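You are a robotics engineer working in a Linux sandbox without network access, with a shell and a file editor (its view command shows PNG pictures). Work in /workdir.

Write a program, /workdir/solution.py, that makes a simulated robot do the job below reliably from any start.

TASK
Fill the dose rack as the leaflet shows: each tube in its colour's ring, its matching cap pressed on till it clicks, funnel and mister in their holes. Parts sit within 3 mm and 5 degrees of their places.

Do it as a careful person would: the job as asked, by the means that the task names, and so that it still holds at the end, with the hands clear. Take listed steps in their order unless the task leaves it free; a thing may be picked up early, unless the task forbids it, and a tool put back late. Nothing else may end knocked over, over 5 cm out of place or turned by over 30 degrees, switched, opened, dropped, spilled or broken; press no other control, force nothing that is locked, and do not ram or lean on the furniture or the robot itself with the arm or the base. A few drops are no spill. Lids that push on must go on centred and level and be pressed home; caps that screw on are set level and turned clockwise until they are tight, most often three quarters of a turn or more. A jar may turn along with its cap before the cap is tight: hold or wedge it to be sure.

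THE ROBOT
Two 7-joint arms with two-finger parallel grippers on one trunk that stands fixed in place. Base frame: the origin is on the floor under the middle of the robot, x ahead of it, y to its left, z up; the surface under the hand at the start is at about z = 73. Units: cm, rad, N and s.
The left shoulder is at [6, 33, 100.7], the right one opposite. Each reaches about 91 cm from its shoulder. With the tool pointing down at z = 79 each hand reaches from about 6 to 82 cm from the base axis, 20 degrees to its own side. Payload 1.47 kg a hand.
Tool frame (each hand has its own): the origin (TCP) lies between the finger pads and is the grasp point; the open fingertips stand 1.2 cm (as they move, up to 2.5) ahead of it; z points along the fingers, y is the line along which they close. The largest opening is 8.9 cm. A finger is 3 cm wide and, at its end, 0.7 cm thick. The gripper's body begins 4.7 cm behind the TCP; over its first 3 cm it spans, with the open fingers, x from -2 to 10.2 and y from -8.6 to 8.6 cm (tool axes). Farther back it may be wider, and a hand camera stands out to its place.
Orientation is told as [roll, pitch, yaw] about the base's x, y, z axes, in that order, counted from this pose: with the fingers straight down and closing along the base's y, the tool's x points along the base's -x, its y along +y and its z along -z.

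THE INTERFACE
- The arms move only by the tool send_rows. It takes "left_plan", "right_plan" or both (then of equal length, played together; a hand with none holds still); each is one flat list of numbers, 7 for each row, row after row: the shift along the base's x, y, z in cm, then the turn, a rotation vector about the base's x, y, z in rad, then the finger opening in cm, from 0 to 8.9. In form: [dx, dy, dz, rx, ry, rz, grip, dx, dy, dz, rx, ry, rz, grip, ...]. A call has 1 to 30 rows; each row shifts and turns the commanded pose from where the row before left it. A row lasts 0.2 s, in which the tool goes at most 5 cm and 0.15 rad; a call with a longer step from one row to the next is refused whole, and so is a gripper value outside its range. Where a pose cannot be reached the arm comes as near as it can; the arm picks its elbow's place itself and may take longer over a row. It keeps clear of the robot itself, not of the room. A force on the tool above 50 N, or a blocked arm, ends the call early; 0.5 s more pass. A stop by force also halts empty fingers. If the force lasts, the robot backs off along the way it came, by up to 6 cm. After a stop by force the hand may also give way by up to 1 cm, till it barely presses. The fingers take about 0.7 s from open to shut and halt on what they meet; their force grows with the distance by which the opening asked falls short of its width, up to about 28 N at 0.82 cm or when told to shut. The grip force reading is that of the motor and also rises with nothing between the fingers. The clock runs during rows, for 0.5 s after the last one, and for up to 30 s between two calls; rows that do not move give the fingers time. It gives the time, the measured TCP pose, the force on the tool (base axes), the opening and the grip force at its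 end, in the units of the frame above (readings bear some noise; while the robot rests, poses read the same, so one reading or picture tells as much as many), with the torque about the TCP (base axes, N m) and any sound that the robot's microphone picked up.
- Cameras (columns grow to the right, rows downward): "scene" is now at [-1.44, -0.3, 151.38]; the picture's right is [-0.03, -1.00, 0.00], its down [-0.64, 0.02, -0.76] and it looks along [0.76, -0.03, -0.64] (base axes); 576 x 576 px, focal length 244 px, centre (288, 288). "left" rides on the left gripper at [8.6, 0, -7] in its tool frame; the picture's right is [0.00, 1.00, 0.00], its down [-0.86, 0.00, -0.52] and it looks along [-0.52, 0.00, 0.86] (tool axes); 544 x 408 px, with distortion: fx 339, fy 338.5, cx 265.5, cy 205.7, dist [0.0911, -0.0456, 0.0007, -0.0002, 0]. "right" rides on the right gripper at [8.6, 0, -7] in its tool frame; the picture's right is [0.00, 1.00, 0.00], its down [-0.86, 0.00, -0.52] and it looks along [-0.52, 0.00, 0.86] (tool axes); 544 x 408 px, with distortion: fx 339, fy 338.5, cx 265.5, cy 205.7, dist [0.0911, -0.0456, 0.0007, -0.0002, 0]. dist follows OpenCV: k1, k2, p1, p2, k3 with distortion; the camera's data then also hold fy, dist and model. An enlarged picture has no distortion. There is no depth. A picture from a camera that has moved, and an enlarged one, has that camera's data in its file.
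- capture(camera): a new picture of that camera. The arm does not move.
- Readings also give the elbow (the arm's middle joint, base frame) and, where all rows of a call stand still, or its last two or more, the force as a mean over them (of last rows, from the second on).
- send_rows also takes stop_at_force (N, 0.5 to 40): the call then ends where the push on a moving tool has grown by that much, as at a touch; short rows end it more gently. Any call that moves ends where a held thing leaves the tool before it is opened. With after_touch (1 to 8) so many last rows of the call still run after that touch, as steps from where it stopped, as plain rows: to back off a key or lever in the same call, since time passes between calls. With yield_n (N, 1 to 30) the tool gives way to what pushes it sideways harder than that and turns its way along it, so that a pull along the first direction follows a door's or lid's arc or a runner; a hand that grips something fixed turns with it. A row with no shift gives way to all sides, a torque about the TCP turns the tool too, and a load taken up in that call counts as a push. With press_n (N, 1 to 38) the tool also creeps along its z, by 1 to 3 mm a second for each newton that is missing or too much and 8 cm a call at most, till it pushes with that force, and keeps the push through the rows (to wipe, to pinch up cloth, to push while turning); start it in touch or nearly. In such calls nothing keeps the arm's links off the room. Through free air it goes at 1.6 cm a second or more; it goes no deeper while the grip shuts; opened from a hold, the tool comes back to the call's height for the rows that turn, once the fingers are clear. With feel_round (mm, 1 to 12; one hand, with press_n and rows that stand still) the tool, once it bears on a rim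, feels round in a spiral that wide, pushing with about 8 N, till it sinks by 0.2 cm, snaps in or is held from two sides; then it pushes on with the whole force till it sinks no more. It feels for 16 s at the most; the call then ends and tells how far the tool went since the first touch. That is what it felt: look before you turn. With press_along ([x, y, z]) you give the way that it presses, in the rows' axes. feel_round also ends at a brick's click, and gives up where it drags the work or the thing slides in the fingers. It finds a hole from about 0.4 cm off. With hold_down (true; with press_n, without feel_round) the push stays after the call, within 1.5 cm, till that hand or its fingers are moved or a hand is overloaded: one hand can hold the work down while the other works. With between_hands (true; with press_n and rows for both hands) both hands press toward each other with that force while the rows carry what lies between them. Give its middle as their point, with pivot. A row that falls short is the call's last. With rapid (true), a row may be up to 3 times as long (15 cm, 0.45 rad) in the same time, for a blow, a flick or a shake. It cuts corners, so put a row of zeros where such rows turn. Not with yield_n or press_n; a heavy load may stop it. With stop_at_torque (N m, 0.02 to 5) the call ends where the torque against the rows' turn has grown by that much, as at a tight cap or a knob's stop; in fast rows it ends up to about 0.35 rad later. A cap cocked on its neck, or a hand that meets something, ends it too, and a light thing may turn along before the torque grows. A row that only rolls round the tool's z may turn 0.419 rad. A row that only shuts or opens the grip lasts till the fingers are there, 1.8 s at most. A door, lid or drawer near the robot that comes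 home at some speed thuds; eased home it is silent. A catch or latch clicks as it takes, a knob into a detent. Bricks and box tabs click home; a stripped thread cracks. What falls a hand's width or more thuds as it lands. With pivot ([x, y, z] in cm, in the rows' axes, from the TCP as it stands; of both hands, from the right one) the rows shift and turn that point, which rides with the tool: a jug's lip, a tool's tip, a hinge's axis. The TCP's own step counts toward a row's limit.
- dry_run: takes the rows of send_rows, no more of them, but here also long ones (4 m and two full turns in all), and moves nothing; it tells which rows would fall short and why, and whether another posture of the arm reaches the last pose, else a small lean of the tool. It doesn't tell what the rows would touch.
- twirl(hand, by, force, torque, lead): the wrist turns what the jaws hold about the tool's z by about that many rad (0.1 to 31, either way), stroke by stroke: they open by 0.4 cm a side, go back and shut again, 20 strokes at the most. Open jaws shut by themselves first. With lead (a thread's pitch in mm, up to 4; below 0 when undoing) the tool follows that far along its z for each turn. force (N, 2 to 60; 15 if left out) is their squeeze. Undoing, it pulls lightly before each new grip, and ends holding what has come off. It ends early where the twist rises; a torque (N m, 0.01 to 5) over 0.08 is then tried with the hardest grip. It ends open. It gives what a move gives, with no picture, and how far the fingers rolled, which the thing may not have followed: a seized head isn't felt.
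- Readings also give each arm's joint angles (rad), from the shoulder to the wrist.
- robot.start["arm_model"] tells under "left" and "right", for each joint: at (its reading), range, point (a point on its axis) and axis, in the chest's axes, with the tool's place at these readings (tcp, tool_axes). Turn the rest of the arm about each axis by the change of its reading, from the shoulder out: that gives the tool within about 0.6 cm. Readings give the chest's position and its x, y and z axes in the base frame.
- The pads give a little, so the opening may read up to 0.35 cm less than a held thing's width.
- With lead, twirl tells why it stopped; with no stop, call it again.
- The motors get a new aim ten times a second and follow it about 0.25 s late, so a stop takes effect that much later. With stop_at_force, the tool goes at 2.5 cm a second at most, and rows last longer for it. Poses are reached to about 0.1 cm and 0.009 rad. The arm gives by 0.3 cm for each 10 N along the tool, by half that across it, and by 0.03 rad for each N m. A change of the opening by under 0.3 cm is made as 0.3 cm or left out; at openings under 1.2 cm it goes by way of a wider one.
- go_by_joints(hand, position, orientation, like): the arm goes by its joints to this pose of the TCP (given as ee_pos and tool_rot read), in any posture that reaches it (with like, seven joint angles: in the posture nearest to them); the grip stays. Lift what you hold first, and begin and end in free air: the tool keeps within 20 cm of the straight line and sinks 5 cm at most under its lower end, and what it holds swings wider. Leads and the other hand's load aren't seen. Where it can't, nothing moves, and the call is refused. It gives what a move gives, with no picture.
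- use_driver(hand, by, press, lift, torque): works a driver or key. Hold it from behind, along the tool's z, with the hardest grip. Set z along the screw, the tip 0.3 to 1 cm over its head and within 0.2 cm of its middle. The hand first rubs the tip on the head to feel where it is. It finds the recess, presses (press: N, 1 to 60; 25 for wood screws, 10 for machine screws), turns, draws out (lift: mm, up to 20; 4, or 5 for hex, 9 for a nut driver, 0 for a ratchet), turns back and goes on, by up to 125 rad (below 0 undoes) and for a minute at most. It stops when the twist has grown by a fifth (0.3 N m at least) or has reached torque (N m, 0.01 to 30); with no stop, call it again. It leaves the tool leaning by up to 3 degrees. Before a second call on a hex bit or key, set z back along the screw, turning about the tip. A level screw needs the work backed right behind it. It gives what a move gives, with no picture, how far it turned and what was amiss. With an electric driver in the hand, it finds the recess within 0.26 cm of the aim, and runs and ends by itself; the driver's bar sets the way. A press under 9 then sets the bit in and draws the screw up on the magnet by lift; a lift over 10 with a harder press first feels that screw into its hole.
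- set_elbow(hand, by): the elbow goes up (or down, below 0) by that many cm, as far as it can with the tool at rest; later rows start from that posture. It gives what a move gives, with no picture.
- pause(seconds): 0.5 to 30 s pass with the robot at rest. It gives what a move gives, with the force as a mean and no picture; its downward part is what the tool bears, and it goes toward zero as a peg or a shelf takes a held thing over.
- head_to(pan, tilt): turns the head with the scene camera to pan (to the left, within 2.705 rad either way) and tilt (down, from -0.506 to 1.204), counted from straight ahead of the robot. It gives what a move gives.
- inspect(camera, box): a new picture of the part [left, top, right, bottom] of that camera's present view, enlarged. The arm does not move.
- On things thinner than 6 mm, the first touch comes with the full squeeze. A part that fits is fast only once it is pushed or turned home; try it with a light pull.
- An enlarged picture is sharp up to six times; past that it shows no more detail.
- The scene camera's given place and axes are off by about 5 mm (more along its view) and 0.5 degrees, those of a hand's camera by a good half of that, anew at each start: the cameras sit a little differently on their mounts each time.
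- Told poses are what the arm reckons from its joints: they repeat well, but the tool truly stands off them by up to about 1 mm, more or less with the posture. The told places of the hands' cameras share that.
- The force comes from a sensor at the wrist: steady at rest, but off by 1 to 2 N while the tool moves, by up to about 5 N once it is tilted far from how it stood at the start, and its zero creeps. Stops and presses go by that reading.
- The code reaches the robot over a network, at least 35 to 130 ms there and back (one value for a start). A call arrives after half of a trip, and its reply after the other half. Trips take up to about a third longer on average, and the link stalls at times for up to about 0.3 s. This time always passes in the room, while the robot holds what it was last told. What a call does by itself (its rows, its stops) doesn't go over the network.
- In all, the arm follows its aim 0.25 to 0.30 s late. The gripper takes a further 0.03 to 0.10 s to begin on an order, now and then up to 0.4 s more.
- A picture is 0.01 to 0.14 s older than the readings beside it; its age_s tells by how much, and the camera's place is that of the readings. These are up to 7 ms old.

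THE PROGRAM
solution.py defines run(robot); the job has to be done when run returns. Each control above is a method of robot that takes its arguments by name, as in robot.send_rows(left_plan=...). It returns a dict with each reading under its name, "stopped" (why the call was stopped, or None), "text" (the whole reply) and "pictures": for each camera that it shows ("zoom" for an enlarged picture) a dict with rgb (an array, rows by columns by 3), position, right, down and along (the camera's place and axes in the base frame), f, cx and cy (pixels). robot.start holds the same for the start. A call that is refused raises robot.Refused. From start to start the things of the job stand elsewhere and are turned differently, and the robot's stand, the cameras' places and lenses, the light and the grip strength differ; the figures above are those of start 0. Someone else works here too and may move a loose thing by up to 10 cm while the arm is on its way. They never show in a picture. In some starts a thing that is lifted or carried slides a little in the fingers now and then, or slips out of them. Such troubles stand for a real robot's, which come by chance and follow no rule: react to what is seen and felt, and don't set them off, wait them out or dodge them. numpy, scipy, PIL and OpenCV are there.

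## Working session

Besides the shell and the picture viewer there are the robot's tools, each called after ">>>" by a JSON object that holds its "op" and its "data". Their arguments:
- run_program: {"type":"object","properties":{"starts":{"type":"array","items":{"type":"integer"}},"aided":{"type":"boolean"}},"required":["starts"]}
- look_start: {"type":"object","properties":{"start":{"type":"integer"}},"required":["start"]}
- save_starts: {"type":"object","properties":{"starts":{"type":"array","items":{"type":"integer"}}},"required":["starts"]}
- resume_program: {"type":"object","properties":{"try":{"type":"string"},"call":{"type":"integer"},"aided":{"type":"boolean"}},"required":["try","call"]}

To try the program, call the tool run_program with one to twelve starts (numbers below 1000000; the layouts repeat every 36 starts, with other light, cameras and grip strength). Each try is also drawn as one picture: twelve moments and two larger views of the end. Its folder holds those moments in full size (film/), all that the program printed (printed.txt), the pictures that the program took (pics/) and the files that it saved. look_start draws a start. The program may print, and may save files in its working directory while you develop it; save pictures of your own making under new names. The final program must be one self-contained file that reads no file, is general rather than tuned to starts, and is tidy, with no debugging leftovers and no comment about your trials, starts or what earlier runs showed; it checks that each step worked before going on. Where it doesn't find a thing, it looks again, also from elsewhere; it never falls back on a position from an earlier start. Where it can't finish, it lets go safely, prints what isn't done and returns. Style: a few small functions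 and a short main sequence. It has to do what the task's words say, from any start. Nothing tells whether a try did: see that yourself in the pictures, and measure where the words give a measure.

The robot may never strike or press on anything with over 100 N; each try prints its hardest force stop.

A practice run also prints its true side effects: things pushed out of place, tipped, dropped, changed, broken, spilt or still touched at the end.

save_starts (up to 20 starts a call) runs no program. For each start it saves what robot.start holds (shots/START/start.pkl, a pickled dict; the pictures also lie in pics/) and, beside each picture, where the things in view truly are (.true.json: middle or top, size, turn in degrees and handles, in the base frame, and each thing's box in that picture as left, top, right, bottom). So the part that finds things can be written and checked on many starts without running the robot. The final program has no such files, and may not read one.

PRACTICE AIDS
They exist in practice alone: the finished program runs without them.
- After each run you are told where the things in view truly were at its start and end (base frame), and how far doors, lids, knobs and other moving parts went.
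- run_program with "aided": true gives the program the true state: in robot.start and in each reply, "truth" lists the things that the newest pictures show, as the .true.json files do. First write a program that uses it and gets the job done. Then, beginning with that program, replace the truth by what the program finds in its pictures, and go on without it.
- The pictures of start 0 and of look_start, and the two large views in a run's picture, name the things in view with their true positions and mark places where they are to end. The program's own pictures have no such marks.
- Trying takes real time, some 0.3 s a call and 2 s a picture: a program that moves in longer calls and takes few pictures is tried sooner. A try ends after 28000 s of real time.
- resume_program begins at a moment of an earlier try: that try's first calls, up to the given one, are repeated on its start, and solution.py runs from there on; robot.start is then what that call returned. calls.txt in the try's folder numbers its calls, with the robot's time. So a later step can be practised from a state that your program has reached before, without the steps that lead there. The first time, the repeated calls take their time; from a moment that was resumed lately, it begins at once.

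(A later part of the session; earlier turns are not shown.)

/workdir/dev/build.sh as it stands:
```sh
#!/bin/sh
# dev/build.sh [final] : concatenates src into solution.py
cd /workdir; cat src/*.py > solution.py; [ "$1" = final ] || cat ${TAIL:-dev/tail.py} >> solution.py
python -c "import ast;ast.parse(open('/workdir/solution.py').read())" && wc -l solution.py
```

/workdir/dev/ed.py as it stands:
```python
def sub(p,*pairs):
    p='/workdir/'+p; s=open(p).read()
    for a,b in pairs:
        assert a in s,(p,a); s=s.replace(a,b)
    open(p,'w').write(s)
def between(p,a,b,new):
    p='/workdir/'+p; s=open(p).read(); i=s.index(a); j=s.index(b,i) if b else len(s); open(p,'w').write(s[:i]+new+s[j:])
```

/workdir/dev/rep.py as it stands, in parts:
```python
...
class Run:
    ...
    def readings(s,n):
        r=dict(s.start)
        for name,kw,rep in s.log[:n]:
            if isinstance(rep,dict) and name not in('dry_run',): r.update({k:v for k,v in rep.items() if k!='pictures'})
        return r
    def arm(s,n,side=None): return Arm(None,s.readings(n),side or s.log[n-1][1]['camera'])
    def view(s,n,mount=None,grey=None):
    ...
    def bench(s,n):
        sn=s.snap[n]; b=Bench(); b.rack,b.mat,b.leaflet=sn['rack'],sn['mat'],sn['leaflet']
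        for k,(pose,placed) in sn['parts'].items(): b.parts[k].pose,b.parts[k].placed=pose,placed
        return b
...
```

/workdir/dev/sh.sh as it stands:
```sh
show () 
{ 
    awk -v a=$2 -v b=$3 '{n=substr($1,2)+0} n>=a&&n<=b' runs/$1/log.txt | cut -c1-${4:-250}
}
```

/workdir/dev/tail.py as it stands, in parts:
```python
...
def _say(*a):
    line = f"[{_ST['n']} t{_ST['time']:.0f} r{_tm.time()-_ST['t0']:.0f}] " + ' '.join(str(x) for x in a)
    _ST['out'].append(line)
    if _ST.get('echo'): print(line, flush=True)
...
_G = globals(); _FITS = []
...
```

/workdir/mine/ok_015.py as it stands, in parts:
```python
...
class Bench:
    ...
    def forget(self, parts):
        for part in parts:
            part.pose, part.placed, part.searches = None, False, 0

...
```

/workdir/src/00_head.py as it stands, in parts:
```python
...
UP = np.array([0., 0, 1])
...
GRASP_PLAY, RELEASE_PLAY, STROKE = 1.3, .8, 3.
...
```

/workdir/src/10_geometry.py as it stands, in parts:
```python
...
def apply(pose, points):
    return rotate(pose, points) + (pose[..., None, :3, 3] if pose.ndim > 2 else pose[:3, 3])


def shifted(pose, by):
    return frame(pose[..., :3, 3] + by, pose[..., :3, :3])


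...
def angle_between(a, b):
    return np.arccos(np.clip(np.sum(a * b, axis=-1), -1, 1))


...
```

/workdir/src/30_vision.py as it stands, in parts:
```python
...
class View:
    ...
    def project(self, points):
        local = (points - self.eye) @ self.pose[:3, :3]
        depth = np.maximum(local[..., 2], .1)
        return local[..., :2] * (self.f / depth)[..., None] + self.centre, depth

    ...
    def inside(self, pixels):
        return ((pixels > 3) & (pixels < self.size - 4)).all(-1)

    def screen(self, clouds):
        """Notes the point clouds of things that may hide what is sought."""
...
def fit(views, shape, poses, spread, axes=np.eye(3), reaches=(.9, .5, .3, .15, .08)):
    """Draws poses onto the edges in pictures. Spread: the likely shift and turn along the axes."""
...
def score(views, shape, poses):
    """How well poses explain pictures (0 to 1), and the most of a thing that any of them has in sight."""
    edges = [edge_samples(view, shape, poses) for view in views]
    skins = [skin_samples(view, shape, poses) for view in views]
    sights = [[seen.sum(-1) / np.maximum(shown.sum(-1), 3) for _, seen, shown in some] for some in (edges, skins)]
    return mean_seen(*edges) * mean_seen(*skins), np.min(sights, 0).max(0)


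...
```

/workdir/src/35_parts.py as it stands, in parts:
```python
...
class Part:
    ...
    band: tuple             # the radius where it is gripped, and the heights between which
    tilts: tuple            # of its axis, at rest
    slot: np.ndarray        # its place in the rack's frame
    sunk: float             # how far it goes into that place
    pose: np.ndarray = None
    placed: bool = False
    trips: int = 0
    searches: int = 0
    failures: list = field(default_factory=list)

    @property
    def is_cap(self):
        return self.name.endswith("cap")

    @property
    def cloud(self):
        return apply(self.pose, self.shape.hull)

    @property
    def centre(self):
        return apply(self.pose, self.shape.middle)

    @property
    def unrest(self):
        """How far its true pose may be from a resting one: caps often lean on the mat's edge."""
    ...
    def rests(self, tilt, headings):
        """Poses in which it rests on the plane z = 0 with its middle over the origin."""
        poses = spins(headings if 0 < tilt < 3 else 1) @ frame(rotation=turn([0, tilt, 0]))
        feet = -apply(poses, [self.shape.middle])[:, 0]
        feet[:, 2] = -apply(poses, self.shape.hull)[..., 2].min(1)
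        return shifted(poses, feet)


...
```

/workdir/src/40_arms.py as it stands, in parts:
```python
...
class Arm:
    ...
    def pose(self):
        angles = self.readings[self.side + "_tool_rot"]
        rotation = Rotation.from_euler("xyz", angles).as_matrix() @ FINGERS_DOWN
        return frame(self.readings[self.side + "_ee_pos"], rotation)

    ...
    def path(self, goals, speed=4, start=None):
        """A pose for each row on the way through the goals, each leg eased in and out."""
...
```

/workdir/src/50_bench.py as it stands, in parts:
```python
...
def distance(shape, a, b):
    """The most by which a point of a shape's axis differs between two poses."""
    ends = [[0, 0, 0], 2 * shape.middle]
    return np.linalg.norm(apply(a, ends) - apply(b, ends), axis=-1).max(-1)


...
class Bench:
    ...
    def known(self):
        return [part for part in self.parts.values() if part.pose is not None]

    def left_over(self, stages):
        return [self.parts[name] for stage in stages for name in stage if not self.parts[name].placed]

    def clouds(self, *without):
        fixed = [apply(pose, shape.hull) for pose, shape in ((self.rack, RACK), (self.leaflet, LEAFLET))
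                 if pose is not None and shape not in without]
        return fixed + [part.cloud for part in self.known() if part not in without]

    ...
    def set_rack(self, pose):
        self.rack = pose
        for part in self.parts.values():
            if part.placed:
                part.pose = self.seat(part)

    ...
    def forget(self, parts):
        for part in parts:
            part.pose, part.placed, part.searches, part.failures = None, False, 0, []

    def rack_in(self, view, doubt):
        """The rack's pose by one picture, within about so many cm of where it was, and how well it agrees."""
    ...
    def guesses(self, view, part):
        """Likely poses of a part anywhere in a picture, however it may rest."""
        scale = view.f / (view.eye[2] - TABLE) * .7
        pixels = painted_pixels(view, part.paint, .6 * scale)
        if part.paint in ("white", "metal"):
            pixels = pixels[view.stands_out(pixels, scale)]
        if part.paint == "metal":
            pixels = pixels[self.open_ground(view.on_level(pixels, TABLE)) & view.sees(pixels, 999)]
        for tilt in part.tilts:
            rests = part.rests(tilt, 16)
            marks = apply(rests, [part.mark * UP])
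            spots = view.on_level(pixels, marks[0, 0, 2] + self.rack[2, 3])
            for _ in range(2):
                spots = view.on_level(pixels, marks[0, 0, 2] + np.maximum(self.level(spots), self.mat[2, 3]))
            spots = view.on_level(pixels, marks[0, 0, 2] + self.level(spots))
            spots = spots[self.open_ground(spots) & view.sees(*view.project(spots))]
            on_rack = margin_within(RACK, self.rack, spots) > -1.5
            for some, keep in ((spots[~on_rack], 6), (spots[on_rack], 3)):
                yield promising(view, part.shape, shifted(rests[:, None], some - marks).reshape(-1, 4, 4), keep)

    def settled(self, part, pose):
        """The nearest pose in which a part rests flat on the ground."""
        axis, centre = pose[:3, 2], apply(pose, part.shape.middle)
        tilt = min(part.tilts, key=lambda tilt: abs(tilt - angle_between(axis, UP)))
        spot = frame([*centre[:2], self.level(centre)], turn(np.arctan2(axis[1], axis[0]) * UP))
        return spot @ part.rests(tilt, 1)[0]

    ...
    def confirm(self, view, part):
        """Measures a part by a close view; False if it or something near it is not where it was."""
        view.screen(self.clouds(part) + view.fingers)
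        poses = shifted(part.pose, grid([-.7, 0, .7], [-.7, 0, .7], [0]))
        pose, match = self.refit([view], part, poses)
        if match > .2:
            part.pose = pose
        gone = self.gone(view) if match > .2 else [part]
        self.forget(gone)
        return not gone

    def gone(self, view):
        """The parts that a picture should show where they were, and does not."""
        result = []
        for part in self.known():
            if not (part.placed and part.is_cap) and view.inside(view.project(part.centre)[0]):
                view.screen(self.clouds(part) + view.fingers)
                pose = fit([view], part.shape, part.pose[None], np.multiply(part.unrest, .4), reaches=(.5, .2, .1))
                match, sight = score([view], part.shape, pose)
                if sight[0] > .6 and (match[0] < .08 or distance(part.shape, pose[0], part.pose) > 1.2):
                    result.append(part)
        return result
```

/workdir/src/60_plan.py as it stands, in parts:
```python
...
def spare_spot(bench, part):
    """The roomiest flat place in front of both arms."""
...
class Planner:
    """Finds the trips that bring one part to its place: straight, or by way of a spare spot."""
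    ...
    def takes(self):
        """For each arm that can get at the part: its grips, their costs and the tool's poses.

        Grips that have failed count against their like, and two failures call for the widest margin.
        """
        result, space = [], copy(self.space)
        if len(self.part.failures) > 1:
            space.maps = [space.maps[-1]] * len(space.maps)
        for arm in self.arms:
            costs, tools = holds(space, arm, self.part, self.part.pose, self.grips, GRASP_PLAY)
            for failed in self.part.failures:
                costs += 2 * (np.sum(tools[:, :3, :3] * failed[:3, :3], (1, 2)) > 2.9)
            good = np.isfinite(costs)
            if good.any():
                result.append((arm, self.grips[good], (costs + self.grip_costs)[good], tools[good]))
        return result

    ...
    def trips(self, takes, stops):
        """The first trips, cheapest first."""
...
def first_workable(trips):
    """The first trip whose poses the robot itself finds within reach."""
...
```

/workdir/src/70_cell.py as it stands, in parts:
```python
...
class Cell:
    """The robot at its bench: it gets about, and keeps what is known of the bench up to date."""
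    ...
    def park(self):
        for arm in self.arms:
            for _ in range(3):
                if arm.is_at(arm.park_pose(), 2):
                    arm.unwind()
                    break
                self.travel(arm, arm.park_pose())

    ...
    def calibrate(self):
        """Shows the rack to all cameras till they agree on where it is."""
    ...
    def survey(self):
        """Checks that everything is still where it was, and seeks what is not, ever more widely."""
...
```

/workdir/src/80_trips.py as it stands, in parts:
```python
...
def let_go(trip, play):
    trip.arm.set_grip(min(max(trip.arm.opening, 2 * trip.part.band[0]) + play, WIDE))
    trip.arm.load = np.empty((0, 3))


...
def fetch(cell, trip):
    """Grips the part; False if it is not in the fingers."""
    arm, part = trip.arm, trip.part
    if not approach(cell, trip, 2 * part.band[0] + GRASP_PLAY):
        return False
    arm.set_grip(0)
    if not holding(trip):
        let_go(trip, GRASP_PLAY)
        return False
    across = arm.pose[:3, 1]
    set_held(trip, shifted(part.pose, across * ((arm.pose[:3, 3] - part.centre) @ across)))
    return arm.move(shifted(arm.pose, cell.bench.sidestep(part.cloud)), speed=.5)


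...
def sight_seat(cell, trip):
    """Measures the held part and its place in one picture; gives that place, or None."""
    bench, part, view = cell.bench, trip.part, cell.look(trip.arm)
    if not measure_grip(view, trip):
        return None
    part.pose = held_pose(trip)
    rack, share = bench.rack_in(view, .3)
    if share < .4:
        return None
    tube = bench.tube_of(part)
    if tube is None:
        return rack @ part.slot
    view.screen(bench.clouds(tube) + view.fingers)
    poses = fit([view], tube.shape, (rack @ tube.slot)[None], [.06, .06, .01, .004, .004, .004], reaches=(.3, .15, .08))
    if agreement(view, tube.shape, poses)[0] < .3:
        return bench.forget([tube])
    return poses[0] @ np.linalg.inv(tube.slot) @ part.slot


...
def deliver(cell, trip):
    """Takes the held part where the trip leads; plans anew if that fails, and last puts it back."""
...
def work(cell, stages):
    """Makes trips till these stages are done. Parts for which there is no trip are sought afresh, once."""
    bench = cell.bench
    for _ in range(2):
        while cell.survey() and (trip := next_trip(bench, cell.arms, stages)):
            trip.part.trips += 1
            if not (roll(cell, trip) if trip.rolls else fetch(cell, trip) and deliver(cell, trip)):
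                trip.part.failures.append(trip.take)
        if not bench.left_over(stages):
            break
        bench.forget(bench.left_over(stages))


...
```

```bash
cd /workdir && grep -c "confirm False" runs/0*/log.txt | grep -v ":0"; grep -h "GONE" runs/01[1-8]*/log.txt | head -30; grep -H "confirm False" runs/0*/log.txt | head -20; ls runs | wc -l
```

```text
runs/009_start0/log.txt:6
runs/010_start10/log.txt:1
runs/010_start3/log.txt:2
[164 t328 r327]   GONE scene ['white cap']
[368 t741 r1048]   GONE scene ['yellow cap']
[159 t308 r525]   GONE scene ['purple cap']
[322 t620 r980]   GONE scene ['pink cap']
[125 t250 r432]   GONE scene ['white cap']
runs/009_start0/log.txt:[62 t140 r102]   confirm False [ 63.11 -29.43  74.31] tilt1.0 az-7 0.15
runs/009_start0/log.txt:[130 t300 r268]   confirm False [ 63.19 -29.08  74.24] tilt0.9 az-88 0.42
runs/009_start0/log.txt:[169 t368 r327]   confirm False [ 80.75 -30.38  74.22] tilt0.7 az-63 0.35
runs/009_start0/log.txt:[653 t1152 r1085]   confirm False [73.07 -9.52 74.42] tilt0.6 az-13 0.13
runs/009_start0/log.txt:[690 t1224 r1146]   confirm False [79.88  4.57 74.33] tilt3.6 az129 0.76
runs/009_start0/log.txt:[1518 t2486 r2706]   confirm False [ 61.9  -44.1   73.95] tilt3.1 az108 0.13
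runs/010_start10/log.txt:[795 t1360 r2044]   confirm False [ 68.01 -41.52  74.09] tilt0.1 az96 0.81
runs/010_start3/log.txt:[40 t88 r102]   confirm False [69.65 26.48 74.  ] tilt0.1 az-176 0.13
runs/010_start3/log.txt:[386 t629 r923]   confirm False [72.66  4.26 74.02] tilt0.0 az-174 0.18
61
```

```bash
cd /workdir && cat > dev/t_gone.py <<'E'
exec(open('/workdir/dev/rep.py').read())
import collections
rng=np.random.default_rng(0)
out=collections.defaultdict(list)
def sc(view,b,part,pose):
    p=fit([view],part.shape,pose[None],np.multiply(part.unrest,.4),reaches=(.5,.2,.1))
    m,s=score([view],part.shape,p); return m[0],s[0],distance(part.shape,p[0],pose)
for name in sys.argv[1:]:
  for d in sorted(glob.glob(f'/workdir/runs/{name}*')):
    R=Run(os.path.basename(d)); ns=[n for n in sorted(R.snap) if R.snap[n]['leaflet'] is not None and any(p[0] is not None for p in R.snap[n]['parts'].values())]
    ns=[n for n in ns if R.snap[n]['camera']=='scene' or (R.arm(n).opening<8.5 and R.snap[n]['trip'] and R.log[n-2][0]=='send_rows' and R.readings(n)[R.snap[n]['camera']+'_grasp_force']<5)]
    for n in ns[::5]:
        try: v=R.view(n)
        except Exception as e: continue
        b=R.bench(n); cam='scene' if v.camera=='scene' else 'hand'
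        for part in b.known():
            if part.placed or not v.inside(v.project(part.centre)[0]): continue
            kind=part.name if part.paint in('white','metal','amber') else part.name.split()[1]
            v.screen(b.clouds(part)+v.fingers)
            m,s,dd=sc(v,b,part,part.pose)
            if s>.6: out[(kind,cam,'true')].append((m,os.path.basename(d),n,part.name))
            if part.paint in('white','metal','amber') or rng.random()<.15:
              for _ in range(2):
                a=rng.random()*6.28; P=shifted(part.pose,np.array([np.cos(a),np.sin(a),0])*rng.uniform(7,10)); P=b.settled(part,P)
                c=apply(P,part.shape.middle)
                if min(np.linalg.norm(cl[:,:2]-c[:2],axis=1).min() for cl in b.clouds(part))<4 or not v.inside(v.project(c)[0]): continue
                m,s,dd=sc(v,b,part,P)
                if s>.6: out[(kind,cam,'ghost')].append((m if dd<1.2 else 0,os.path.basename(d),n,part.name))
for k,v in sorted(out.items()):
    v.sort(); print(k,len(v),np.percentile([x[0] for x in v],[0,2,10,50,90,98,100]).round(2),[(round(x[0],2),)+x[1:] for x in (v[:2] if k[2]=='true' else v[-1:])])
E
time python dev/t_gone.py 018 015
```

```text
('cap', 'hand', 'ghost') 13 [0. 0. 0. 0. 0. 0. 0.] [(np.float64(0.0), '018_start157', 354, 'yellow cap')]
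('cap', 'hand', 'true') 52 [0.09 0.22 0.75 0.86 0.93 0.96 0.98] [(np.float64(0.09), '015_start126', 328, 'blue cap'), (np.float64(0.21), '018_start170', 173, 'purple cap')]
('cap', 'scene', 'ghost') 84 [0. 0. 0. 0. 0. 0. 0.] [(np.float64(0.0), '015_start115', 98, 'yellow cap')]
('cap', 'scene', 'true') 352 [0.   0.7  0.79 0.86 0.9  0.94 0.97] [(np.float64(0.0), '018_start163', 322, 'pink cap'), (np.float64(0.6), '018_start170', 93, 'purple cap')]
('funnel', 'hand', 'ghost') 7 [0.01 0.03 0.11 0.3  0.4  0.46 0.48] [(np.float64(0.48), '015_start121', 499, 'funnel')]
('funnel', 'hand', 'true') 5 [0.25 0.25 0.25 0.78 0.88 0.89 0.89] [(np.float64(0.25), '018_start175', 559, 'funnel'), (np.float64(0.25), '018_start175', 504, 'funnel')]
('funnel', 'scene', 'ghost') 146 [0.   0.01 0.01 0.07 0.17 0.2  0.21] [(np.float64(0.21), '015_start120', 344, 'funnel')]
('funnel', 'scene', 'true') 80 [0.18 0.36 0.57 0.65 0.74 0.79 0.86] [(np.float64(0.18), '018_start175', 477, 'funnel'), (np.float64(0.2), '018_start175', 534, 'funnel')]
('mister', 'hand', 'ghost') 11 [0.   0.   0.   0.   0.04 0.05 0.06] [(np.float64(0.06), '015_start115', 393, 'mister')]
('mister', 'hand', 'true') 12 [0.65 0.65 0.67 0.75 0.83 0.86 0.87] [(np.float64(0.65), '015_start115', 393, 'mister'), (np.float64(0.66), '015_start110', 42, 'mister')]
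('mister', 'scene', 'ghost') 122 [0.   0.   0.   0.   0.   0.03 0.04] [(np.float64(0.04), '018_start166', 91, 'mister')]
('mister', 'scene', 'true') 77 [0.7  0.7  0.73 0.8  0.84 0.86 0.86] [(np.float64(0.7), '018_start163', 123, 'mister'), (np.float64(0.7), '018_start163', 291, 'mister')]
('tube', 'hand', 'ghost') 1 [0. 0. 0. 0. 0. 0. 0.] [(np.float64(0.0), '015_start116', 41, 'green tube')]
('tube', 'hand', 'true') 26 [0.21 0.48 0.78 0.88 0.91 0.92 0.92] [(np.float64(0.21), '018_start157', 130, 'orange tube'), (np.float64(0.75), '018_start174', 42, 'green tube')]
('tube', 'scene', 'ghost') 24 [0.   0.   0.   0.   0.01 0.01 0.01] [(np.float64(0.01), '015_start116', 91, 'red tube')]
('tube', 'scene', 'true') 177 [0.63 0.65 0.74 0.84 0.88 0.89 0.89] [(np.float64(0.63), '018_start174', 94, 'orange tube'), (np.float64(0.64), '018_start174', 287, 'orange tube')]
('white cap', 'hand', 'ghost') 2 [0.16 0.16 0.17 0.23 0.29 0.3  0.3 ] [(np.float64(0.3), '018_start174', 137, 'white cap')]
('white cap', 'hand', 'true') 1 [0.96 0.96 0.96 0.96 0.96 0.96 0.96] [(np.float64(0.96), '018_start174', 137, 'white cap')]
('white cap', 'scene', 'ghost') 26 [0.   0.   0.   0.   0.05 0.14 0.16] [(np.float64(0.16), '018_start166', 91, 'white cap')]
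('white cap', 'scene', 'true') 25 [0.   0.41 0.86 0.9  0.95 0.96 0.97] [(np.float64(0.0), '018_start170', 125, 'white cap'), (np.float64(0.85), '015_start124', 92, 'white cap')]
('white tube', 'hand', 'ghost') 13 [0.   0.   0.01 0.11 0.27 0.33 0.35] [(np.float64(0.35), '015_start110', 42, 'white tube')]
('white tube', 'hand', 'true') 16 [0.86 0.87 0.88 0.93 0.95 0.96 0.97] [(np.float64(0.86), '018_start166', 42, 'white tube'), (np.float64(0.88), '015_start116', 41, 'white tube')]
real	0m29.491s
user	0m28.121s
sys	0m0.696s
```

```bash
cd /workdir && cat > /tmp/e1.py <<'E'
exec(open('/workdir/dev/ed.py').read())
sub('src/35_parts.py',
('''    failures: list = field(default_factory=list)
''','''    failures: list = field(default_factory=list)    # where it lay and how the tool stood, in trips that failed
'''),
('''    @property
    def cloud(self):''','''    @property
    def is_grey(self):
        """The bare table may half pass for such a part."""
        return self.paint in ("white", "metal")

    @property
    def cloud(self):'''))
sub('src/50_bench.py',
('part.pose, part.placed, part.searches, part.failures = None, False, 0, []','part.pose, part.placed, part.searches = None, False, 0'),
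('if part.paint in ("white", "metal"):','if part.is_grey:'),
('''        if match > .2:
            part.pose = pose
        gone = self.gone(view) if match > .2 else [part]
''','''        gone = [part]
        if match > (.55 if part.is_grey else .35):
            part.pose = pose
            gone = self.gone(view)
'''),
('''                if sight[0] > .6 and (match[0] < .08 or distance(part.shape, pose[0], part.pose) > 1.2):
''','''                least = .3 if part.is_grey and not part.placed else .08
                if sight[0] > .6 and (match[0] < least or distance(part.shape, pose[0], part.pose) > 1.2):
'''))
sub('src/60_plan.py',
('''        if len(self.part.failures) > 1:
''','''        failures = [tool for centre, tool in self.part.failures if np.linalg.norm(centre - self.part.centre) < 2]
        if len(failures) > 1:
'''),
('for failed in self.part.failures:','for failed in failures:'))
sub('src/80_trips.py',
('''        let_go(trip, GRASP_PLAY)
        return False
    across''','''        let_go(trip, GRASP_PLAY)
        cell.bench.forget([part])
        return False
    across'''),
('rack, share = bench.rack_in(view, .3)','rack, share = bench.rack_in(view, .12)'),
('''            trip.part.trips += 1
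''','''            centre = trip.part.centre
            trip.part.trips += 1
'''),
('trip.part.failures.append(trip.take)','trip.part.failures.append((centre, trip.take))'),
('''        bench.forget(bench.left_over(stages))
''','''        for part in bench.left_over(stages):
            bench.forget([part])
            part.failures.clear()
'''))
E
python /tmp/e1.py && dev/build.sh && cat dev/odd.py
```

```text
1704 solution.py
import sys,re,subprocess
# only the unusual trips
out=subprocess.run([sys.executable,'/workdir/dev/sum.py',*sys.argv[1:]],capture_output=True,text=True).stdout
for l in out.splitlines():
    l=re.sub(r' UNWIND@\d+','',l); l=re.sub(r'( f)+(?=\s|$)',' f',l)
    if ':' in l and not l.startswith('=='):
        h,t=l.split(':',1); rest=re.sub(r' (c0\.[5-9]\d?|g\.[4-9]\d|p\d\d|<snap>|IN-?0\.[0-2]\d?)(?=\s|$)','',t).strip()
        c=re.search(r' c(\d+\.\d)',h)
        if not rest and c and float(c[1])<6: continue
    print(l[:260])
```

```bash
cd /workdir && cat dev/tail.py > /tmp/tail_flip.py && cat >> /tmp/tail_flip.py <<'E'
def _run(robot):
    cell = Cell(robot); bench = cell.bench
    cell.calibrate()
    work(cell, [["white tube"]])
    part = bench.parts["white cap"]
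    for tilt in (np.pi / 2, np.pi):
        cell.survey()
        pl = Planner(bench, cell.arms, part)
        spot = spare_spot(bench, part)
        trip = first_workable(pl.trips(pl.takes(), [(shifted(rest, spot), 0) for rest in part.rests(tilt, 12)]))
        _say('FLIP', tilt, trip and trip.cost)
        if trip: fetch(cell, trip) and deliver(cell, trip)
    bench.forget([part]); part.trips = 0
    work(cell, [["white tube"], ["white cap"]])
    ins = _G['insert']; once = []
    def moved(c, t):
        if not once:
            once.append(1); _say('RACK BELIEF SHIFT')
            d = np.array([-4., 6, 0]); bench.set_rack(shifted(bench.rack, d)); t.leave = shifted(t.leave, d)
        return ins(c, t)
    _G['insert'] = moved
    work(cell, [["white tube"], ["white cap"], ["orange tube"]])
    cell.park(); print([p.name for p in bench.parts.values() if p.placed])
E
TAIL=/tmp/tail_flip.py dev/build.sh
```

```text
1727 solution.py
```

>>> {"op": "run_program", "data": {"starts": [200,201]}}

```text
start 200: the program ran to its end; ended at 356 s after 184 calls; force stops 0; side effects: none; picture: runs/019_start200/film.png
truly, at the start (base frame, cm): walnut dose rack middle [56.5, 2.5, 75.7], turned -90.0 degrees; red dose tube middle [82.4, -15.5, 74.8], turned 0.0 degrees; yellow dose tube middle [65.8, 23.4, 78.2], turned -109.0 degrees; blue dose tube middle [82.1, -22.3, 74.8], turned 0.0 degrees; pink dose tube middle [70.3, 10.5, 78.2], turned -114.0 degrees; green dose tube middle [73.0, 28.2, 78.2], turned 58.0 degrees; purple dose tube middle [70.2, -13.3, 78.2], turned -148.0 degrees; orange dose tube middle [67.4, -20.5, 78.2], turned 59.0 degrees; white dose tube middle [70.2, 37.2, 78.2], turned -177.0 degrees; bean funnel middle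 [64.3, -38.8, 76.8], turned -165.0 degrees; bean mister middle [80.8, 34.0, 74.1], turned -90.0 degrees; red tube cap middle [48.8, 41.7, 75.0], turned -167.0 degrees; yellow tube cap middle [42.1, -27.9, 74.0], turned -88.0 degrees; blue tube cap middle [40.5, 19.8, 74.0], turned 147.0 degrees; pink tube cap middle [56.9, -25.3, 75.0], turned 66.0 degrees; green tube cap middle [48.5, -36.5, 75.0], turned 67.0 degrees
truly, at the end (base frame, cm): walnut dose rack middle [56.5, 2.5, 75.7], turned -90.0 degrees; red dose tube middle [82.4, -15.5, 74.8], turned 0.0 degrees; yellow dose tube middle [65.8, 23.4, 78.2], turned -109.0 degrees; blue dose tube middle [82.1, -22.3, 74.8], turned 0.0 degrees; pink dose tube middle [70.3, 10.5, 78.2], turned -114.0 degrees; green dose tube middle [73.0, 28.2, 78.2], turned 58.0 degrees; purple dose tube middle [70.2, -13.3, 78.2], turned -148.0 degrees; orange dose tube middle [59.5, 2.8, 79.5], turned -54.0 degrees; white dose tube middle [59.6, -2.9, 79.5], turned 19.0 degrees; bean funnel middle [64.3, -38.8, 76.8], turned -165.0 degrees; bean mister middle [80.8, 34.0, 74.1], turned -90.0 degrees; red tube cap middle [48.8, 41.7, 75.0], turned -167.0 degrees; yellow tube cap middle [42.1, -27.9, 74.0], turned -88.0 degrees; blue tube cap middle [40.5, 19.8, 74.0], turned 147.0 degrees; pink tube cap middle [56.9, -25.3, 75.0], turned 66.0 degrees; green tube cap middle [48.5, -36.5, 75.0], turned 67.0 degrees
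['white tube', 'white cap', 'orange tube']

start 201: the program ran to its end; ended at 279 s after 161 calls; force stops 0; side effects: none; picture: runs/019_start201/film.png
truly, at the start (base frame, cm): walnut dose rack middle [50.0, -14.1, 75.3], turned 4.0 degrees; red dose tube middle [70.0, -41.2, 78.2], turned -85.0 degrees; yellow dose tube middle [70.4, 3.1, 78.2], turned -31.0 degrees; blue dose tube middle [71.9, -26.5, 78.2], turned -41.0 degrees; pink dose tube middle [63.2, 11.9, 78.2], turned -50.0 degrees; green dose tube middle [59.6, 20.4, 78.2], turned 155.0 degrees; purple dose tube middle [83.3, -40.5, 74.8], turned 88.0 degrees; orange dose tube middle [62.4, -40.5, 78.2], turned -43.0 degrees; white dose tube middle [71.4, 22.4, 78.2], turned -116.0 degrees; bean funnel middle [70.9, -52.7, 76.8], turned -117.0 degrees; bean mister middle [66.9, 33.5, 74.1], turned -177.0 degrees; red tube cap middle [52.9, 11.6, 75.0], turned 53.0 degrees; yellow tube cap middle [49.6, -50.6, 75.0], turned 152.0 degrees; blue tube cap middle [40.7, 13.9, 74.0], turned -41.0 degrees; pink tube cap middle [46.4, -43.0, 75.0], turned 77.0 degrees; green tube cap middle [56.7, -34.0, 75.0], turned -90.0 degrees
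truly, at the end (base frame, cm): walnut dose rack middle [50.0, -14.1, 75.3], turned 4.0 degrees; red dose tube middle [70.0, -41.2, 78.2], turned -85.0 degrees; yellow dose tube middle [70.4, 3.1, 78.2], turned -31.0 degrees; blue dose tube middle [71.9, -26.5, 78.2], turned -41.0 degrees; pink dose tube middle [63.2, 11.9, 78.2], turned -50.0 degrees; green dose tube middle [59.6, 20.4, 78.2], turned 155.0 degrees; purple dose tube middle [83.3, -40.5, 74.8], turned 88.0 degrees; orange dose tube middle [49.5, -11.1, 79.0], turned 38.0 degrees; white dose tube middle [55.2, -10.7, 79.2], turned -154.0 degrees; bean funnel middle [70.9, -52.7, 76.8], turned -117.0 degrees; bean mister middle [66.9, 33.5, 74.1], turned -177.0 degrees; red tube cap middle [52.9, 11.6, 75.0], turned 53.0 degrees; yellow tube cap middle [49.6, -50.6, 75.0], turned 152.0 degrees; blue tube cap middle [40.7, 13.9, 74.0], turned -41.0 degrees; pink tube cap middle [46.4, -43.0, 75.0], turned 77.0 degrees; green tube cap middle [56.7, -34.0, 75.0], turned -90.0 degrees
['white tube', 'white cap', 'orange tube']
```

```bash
cd /workdir && for r in 200 201; do echo == $r; grep -v "rack \|   send\|   dry" runs/019_start$r/log.txt | awk '/FLIP/{f=1} f' | cut -c1-200; done
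```

```text
== 200
[63 t140 r179] FLIP 1.5707963267948966 6.34894996880138
[65 t147 r184]   confirm True [ 47.65 -21.7   73.99] tilt0.0 az-23 0.96
[69 t156 r193]   fetch False 5.13 [1.12 0.   2.95] tilt140.0 az180
[82 t179 r218]   find white cap 3 [ 52.46 -16.76  74.02] tilt0.0 az-8 0.81
[82 t179 r218] FLIP 3.141592653589793 None
[93 t198 r239]   find white cap 3 [ 52.46 -16.75  74.02] tilt0.0 az-4 0.81
[94 t198 r242] TRIP white cap right c2.6 beta-0 grip[0.   0.   2.91] from [ 52.46 -16.75  74.02] tilt0.0 az-4 stop None
[96 t204 r245]   confirm True [ 52.36 -16.84  73.99] tilt0.0 az135 0.96
[99 t211 r253]   fetch True 3.87 [-0.07 -0.    2.9 ] tilt179.8 az92
[101 t216 r262]   grip True [-0.17 -0.05  2.87] tilt179.7 az27 0.75 | [-0.39 -0.05  3.01] tilt177.1 az5 0.79 |
[101 t216 r262]   seat [59.55 -2.93 83.03] tilt0.3 az-154 held [59.34 -3.   86.94] tilt0.4 az-19
[104 t219 r268]   grip True [-0.1  -0.01  2.87] tilt179.6 az26 0.71 | [-0.23 -0.01  2.95] tilt178.4 az3 0.74 |
[104 t219 r268]   seat [59.55 -2.91 83.02] tilt0.3 az-165 held [59.62 -2.94 84.27] tilt0.3 az-163
[106 t224 r277]   INSERT True gap -0.07 [59.69 -2.81 82.95] tilt0.5 az-162
[115 t229 r290] TRIP orange tube right c0.0 beta-0 grip[0.   0.   8.28] from [ 67.34 -20.46  74.05] tilt0.1 az21 stop None
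[117 t236 r295]   confirm True [ 67.36 -20.51  74.  ] tilt0.1 az-174 0.86
[120 t242 r300]   fetch True 3.57 [-0.02  0.01  8.33] tilt179.9 az-81
[120 t242 r300] RACK BELIEF SHIFT
[121 t244 r305]   TRAVELFAIL
[122 t245 r306]   set down None
[138 t266 r330]   find orange tube 3 [ 67.77 -18.47  74.28] tilt14.4 az50 0.43
[138 t266 r331]   find orange tube 3 [ 67.77 -18.47  74.28] tilt14.4 az50 0.43
[152 t290 r352]    UNWIND left [-0.471, -0.501, -0.171, 2.349, -0.084, 1.283, -0.298]
[166 t314 r381]   find orange tube 9 [ 67.68 -20.08  74.82] tilt30.5 az69 0.8
[167 t314 r387] TRIP orange tube right c1.1 beta-30 grip[-1.37  0.    8.14] from [ 67.68 -20.08  74.82] tilt30.5 az69 stop None
[169 t326 r391]   confirm True [ 67.64 -20.22  74.84] tilt30.7 az71 0.78
[172 t331 r396]   fetch True 3.57 [ 2.84 -0.01  7.8 ] tilt150.2 az180
[175 t340 r413]   grip True [ 2.9  -0.11  7.76] tilt150.2 az179 0.61 | [ 2.89 -0.13  7.76] tilt150.3 az179 0.61 |
[175 t340 r413]   seat [59.44  2.72 75.31] tilt0.2 az-60 held [59.49  2.56 86.93] tilt0.6 az51
[178 t346 r423]   grip True [ 2.91 -0.07  7.74] tilt150.2 az179 0.60 | [ 2.91 -0.08  7.74] tilt150.2 az179 0.60 |
[178 t346 r423]   seat [59.46  2.74 75.32] tilt0.2 az-63 held [59.49  2.66 78.13] tilt0.3 az-20
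[179 t350 r430]   INSERT True gap -0.02 [59.47  2.82 75.3 ] tilt0.3 az-147
== 201
[60 t128 r181] FLIP 1.5707963267948966 None
[63 t128 r184] FLIP 3.141592653589793 None
[74 t146 r204]   find white cap 3 [ 48.19 -36.67  73.98] tilt0.0 az-40 0.72
[75 t146 r206] TRIP white cap right c2.9 beta-20 grip[-0.31  0.    3.38] from [ 48.19 -36.67  73.98] tilt0.0 az-40 stop None
[77 t155 r212]   confirm True [ 48.28 -36.76  73.99] tilt0.0 az-117 0.95
[80 t162 r219]   fetch True 3.88 [0.84 0.01 3.32] tilt159.7 az-179
[81 t164 r223]   TRAVELFAIL
[82 t166 r224]   set down None
[94 t184 r245]   find white cap 3 [ 50.76 -26.76  74.02] tilt0.0 az-9 0.73
[95 t184 r248] TRIP white cap right c2.8 beta-0 grip[0.   0.   2.91] from [ 50.76 -26.76  74.02] tilt0.0 az-9 stop None
[97 t190 r252]   confirm True [ 50.77 -26.78  73.99] tilt0.0 az98 0.94
[100 t197 r259]   fetch True 3.84 [-0.01  0.    2.86] tilt179.8 az-49
[102 t200 r265]   grip True [ 0.02 -0.01  2.9 ] tilt179.7 az-19 0.63 | [-0.12 -0.01  3.  ] tilt178.2 az-0 0.65 |
[102 t200 r265]   seat [ 54.91 -10.72  82.7 ] tilt2.2 az-169 held [ 55.08 -10.64  87.08] tilt1.8 az-180
[105 t204 r271]   grip True [ 0.04 -0.03  2.92] tilt179.5 az-2 0.66 | [-0.2  -0.04  3.09] tilt177.3 az0 0.70 |
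[105 t204 r271]   seat [ 54.92 -10.72  82.73] tilt2.2 az-171 held [ 54.87 -10.79  83.98] tilt2.1 az-169
[108 t210 r284]   INSERT True gap -0.08 [ 55.45 -10.3   82.67] tilt3.5 az-169
[117 t216 r297] TRIP orange tube right c0.0 beta-0 grip[0.   0.   8.28] from [ 62.24 -40.38  74.  ] tilt0.1 az15 stop None
[119 t221 r300]   confirm True [ 62.36 -40.39  74.01] tilt0.1 az167 0.82
[122 t226 r306]   fetch True 3.6 [-0.05 -0.02  8.16] tilt179.6 az38
[122 t226 r306] RACK BELIEF SHIFT
[124 t230 r314]   grip True [ 0.08 -0.01  8.15] tilt179.7 az22 0.70 | [ 0.09 -0.01  8.14] tilt179.7 az16 0.70 |
[124 t230 r314]   seat None held [45.66 -5.04 87.06] tilt1.3 az-171
[127 t231 r318]   grip True [ 0.05 -0.04  8.13] tilt179.6 az15 0.70 | [ 0.05 -0.04  8.12] tilt179.5 az13 0.71 |
[127 t231 r318]   seat None held [45.61 -5.09 87.1 ] tilt1.9 az-179
[130 t233 r320]   grip True [ 0.03 -0.05  8.12] tilt179.5 az16 0.69 | [ 0.04 -0.05  8.01] tilt179.0 az9 0.69 |
[130 t233 r320]   seat None held [45.61 -5.09 87.09] tilt1.9 az-178
[132 t236 r326]   grip True [ 0.05 -0.03  8.15] tilt179.6 az16 0.67 | [ 0.05 -0.02  8.15] tilt179.6 az4 0.67 |
[136 t245 r341]   set down [ 62.43 -40.31  74.  ] tilt0.0 az0
[145 t250 r353] TRIP orange tube right c0.0 beta-0 grip[0.   0.   8.28] from [ 62.43 -40.31  74.  ] tilt0.0 az0 stop None
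[147 t256 r357]   confirm True [ 62.41 -40.3   74.01] tilt0.0 az104 0.82
[150 t260 r361]   fetch True 3.57 [0.03 0.01 8.23] tilt179.8 az-142
[152 t264 r368]   grip True [ 0.07 -0.07  8.18] tilt179.7 az107 0.70 | [ 0.07 -0.1   8.18] tilt179.4 az98 0.69 |
[152 t264 r368]   seat [ 49.59 -10.98  74.85] tilt1.9 az-171 held [ 49.67 -10.9   87.15] tilt2.3 az-167
[155 t270 r379]   grip True [ 0.07 -0.08  8.16] tilt179.5 az101 0.60 | [ 0.07 -0.09  8.15] tilt179.5 az98 0.60 |
[155 t270 r379]   seat [ 49.57 -10.97  74.85] tilt1.9 az-170 held [ 49.54 -11.03  77.59] tilt2.0 az-171
[156 t273 r385]   INSERT True gap 0.01 [ 49.62 -11.    74.87] tilt2.0 az-171
```

```bash
cd /workdir && . dev/sh.sh; show 019_start200 64 70 200; cat dev/tail.py > /tmp/tail_flip.py && cat >> /tmp/tail_flip.py <<'E'
def _run(robot):
    cell = Cell(robot); bench = cell.bench
    cell.calibrate()
    work(cell, [["white tube"]])
    part = bench.parts["white cap"]
    for _ in range(8):
        cell.survey()
        if part.pose is None: break
        now = angle_between(part.pose[:3, 2], UP)
        if now > 2.8: break
        pl = Planner(bench, cell.arms, part)
        spot = spare_spot(bench, part)
        for tilt in ((np.pi / 2, 0) if now < .5 else (np.pi, np.pi / 2)):
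            trip = first_workable(pl.trips(pl.takes(), [(shifted(rest, spot), 0) for rest in part.rests(tilt, 12)]))
            if trip: break
        _say('FLIP', now, tilt, trip and trip.cost)
        if trip: fetch(cell, trip) and deliver(cell, trip)
    bench.forget([part]); part.trips = 0
    work(cell, [["white tube"], ["white cap"]])
    cell.park(); print([p.name for p in bench.parts.values() if p.placed])
E
TAIL=/tmp/tail_flip.py dev/build.sh
```

```text
[65 t147 r184]   confirm True [ 47.65 -21.7   73.99] tilt0.0 az-23 0.96
[67 t154 r190]    send l {'stop_at_force': 5}  [46.66, -21.79, 77.2] F [0.7, -0.1, -0.1] o 5.16 []
[69 t156 r193]   fetch False 5.13 [1.12 0.   2.95] tilt140.0 az180
1724 solution.py
```

>>> {"op": "run_program", "data": {"starts": [202,203]}}

```text
start 202: the program ran to its end; ended at 453 s after 217 calls; force stops 0; side effects: none; picture: runs/020_start202/film.png
truly, at the start (base frame, cm): walnut dose rack middle [53.2, 13.9, 75.3], turned 1.0 degrees; red dose tube middle [74.2, -10.6, 78.2], turned -21.0 degrees; yellow dose tube middle [74.0, 15.0, 78.2], turned 100.0 degrees; blue dose tube middle [67.0, -10.0, 78.2], turned 165.0 degrees; pink dose tube middle [73.6, 21.5, 78.2], turned -18.0 degrees; green dose tube middle [67.9, 34.2, 78.2], turned 59.0 degrees; purple dose tube middle [66.2, -4.1, 78.2], turned -80.0 degrees; orange dose tube middle [62.6, -20.0, 78.2], turned 123.0 degrees; white dose tube middle [65.4, 53.4, 77.2], turned 162.0 degrees; bean funnel middle [68.1, -30.5, 76.8], turned 1.0 degrees; bean mister middle [62.5, 36.0, 77.8], turned -35.0 degrees; red tube cap middle [43.0, 43.9, 74.0], turned -147.0 degrees; yellow tube cap middle [42.4, -19.1, 74.0], turned 61.0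 degrees; blue tube cap middle [43.7, 33.7, 74.5], turned -86.0 degrees; pink tube cap middle [56.7, -21.5, 75.0], turned -90.0 degrees; green tube cap middle [56.7, -14.0, 75.0], turned -90.0 degrees
truly, at the end (base frame, cm): walnut dose rack middle [53.3, 13.9, 75.3], turned 1.0 degrees; red dose tube middle [74.2, -10.6, 78.2], turned -21.0 degrees; yellow dose tube middle [74.0, 15.0, 78.2], turned 100.0 degrees; blue dose tube middle [67.0, -10.0, 78.2], turned 165.0 degrees; pink dose tube middle [73.6, 21.5, 78.2], turned -18.0 degrees; green dose tube middle [67.9, 34.2, 78.2], turned 59.0 degrees; purple dose tube middle [66.2, -4.1, 78.2], turned -80.0 degrees; orange dose tube middle [62.6, -20.0, 78.2], turned 123.0 degrees; white dose tube middle [58.6, 17.1, 79.2], turned 173.0 degrees; bean funnel middle [68.1, -30.5, 76.8], turned 1.0 degrees; bean mister middle [62.5, 36.0, 77.8], turned -35.0 degrees; red tube cap middle [43.0, 43.9, 74.0], turned -147.0 degrees; yellow tube cap middle [42.4, -19.1, 74.0], turned 61.0 degrees; blue tube cap middle [43.7, 33.7, 74.5], turned -86.0 degrees; pink tube cap middle [56.7, -21.5, 75.0], turned -90.0 degrees; green tube cap middle [56.7, -14.0, 75.0], turned -90.0 degrees
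['white tube', 'white cap']

start 203: the program ran to its end; ended at 462 s after 219 calls; force stops 0; side effects: none; picture: runs/020_start203/film.png
truly, at the start (base frame, cm): walnut dose rack middle [56.5, 2.5, 75.7], turned -90.0 degrees; red dose tube middle [66.6, -25.3, 78.2], turned -88.0 degrees; yellow dose tube middle [71.5, 12.1, 78.2], turned -17.0 degrees; blue dose tube middle [65.9, -18.1, 78.2], turned 134.0 degrees; pink dose tube middle [72.4, 25.3, 78.2], turned -153.0 degrees; green dose tube middle [63.3, 48.2, 77.2], turned 67.0 degrees; purple dose tube middle [74.1, -24.1, 78.2], turned -54.0 degrees; orange dose tube middle [71.2, -9.8, 78.2], turned 41.0 degrees; white dose tube middle [66.7, 34.5, 78.2], turned 34.0 degrees; bean funnel middle [64.0, -37.6, 76.8], turned 157.0 degrees; bean mister middle [78.3, 33.4, 76.8], turned 48.0 degrees; red tube cap middle [45.1, 17.0, 75.0], turned -140.0 degrees; yellow tube cap middle [49.2, -19.0, 75.0], turned -90.0 degrees; blue tube cap middle [43.3, 32.4, 74.4], turned -122.0 degrees; pink tube cap middle [48.2, -36.3, 75.0], turned -9.0 degrees; green tube cap middle [56.2, -36.0, 75.0], turned 89.0 degrees
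truly, at the end (base frame, cm): walnut dose rack middle [56.5, 2.5, 75.7], turned -90.0 degrees; red dose tube middle [66.6, -25.3, 78.2], turned -88.0 degrees; yellow dose tube middle [71.5, 12.1, 78.2], turned -17.0 degrees; blue dose tube middle [65.9, -18.1, 78.2], turned 134.0 degrees; pink dose tube middle [72.4, 25.3, 78.2], turned -153.0 degrees; green dose tube middle [63.3, 48.2, 77.2], turned 67.0 degrees; purple dose tube middle [74.1, -24.1, 78.2], turned -54.0 degrees; orange dose tube middle [71.2, -9.8, 78.2], turned 41.0 degrees; white dose tube middle [59.5, -3.0, 79.5], turned -58.0 degrees; bean funnel middle [64.0, -37.6, 76.8], turned 157.0 degrees; bean mister middle [78.3, 33.4, 76.8], turned 48.0 degrees; red tube cap middle [45.1, 17.0, 75.0], turned -140.0 degrees; yellow tube cap middle [49.2, -19.0, 75.0], turned -90.0 degrees; blue tube cap middle [43.3, 32.4, 74.4], turned -122.0 degrees; pink tube cap middle [48.2, -36.3, 75.0], turned -9.0 degrees; green tube cap middle [56.2, -36.0, 75.0], turned 89.0 degrees
['white tube', 'white cap']
```

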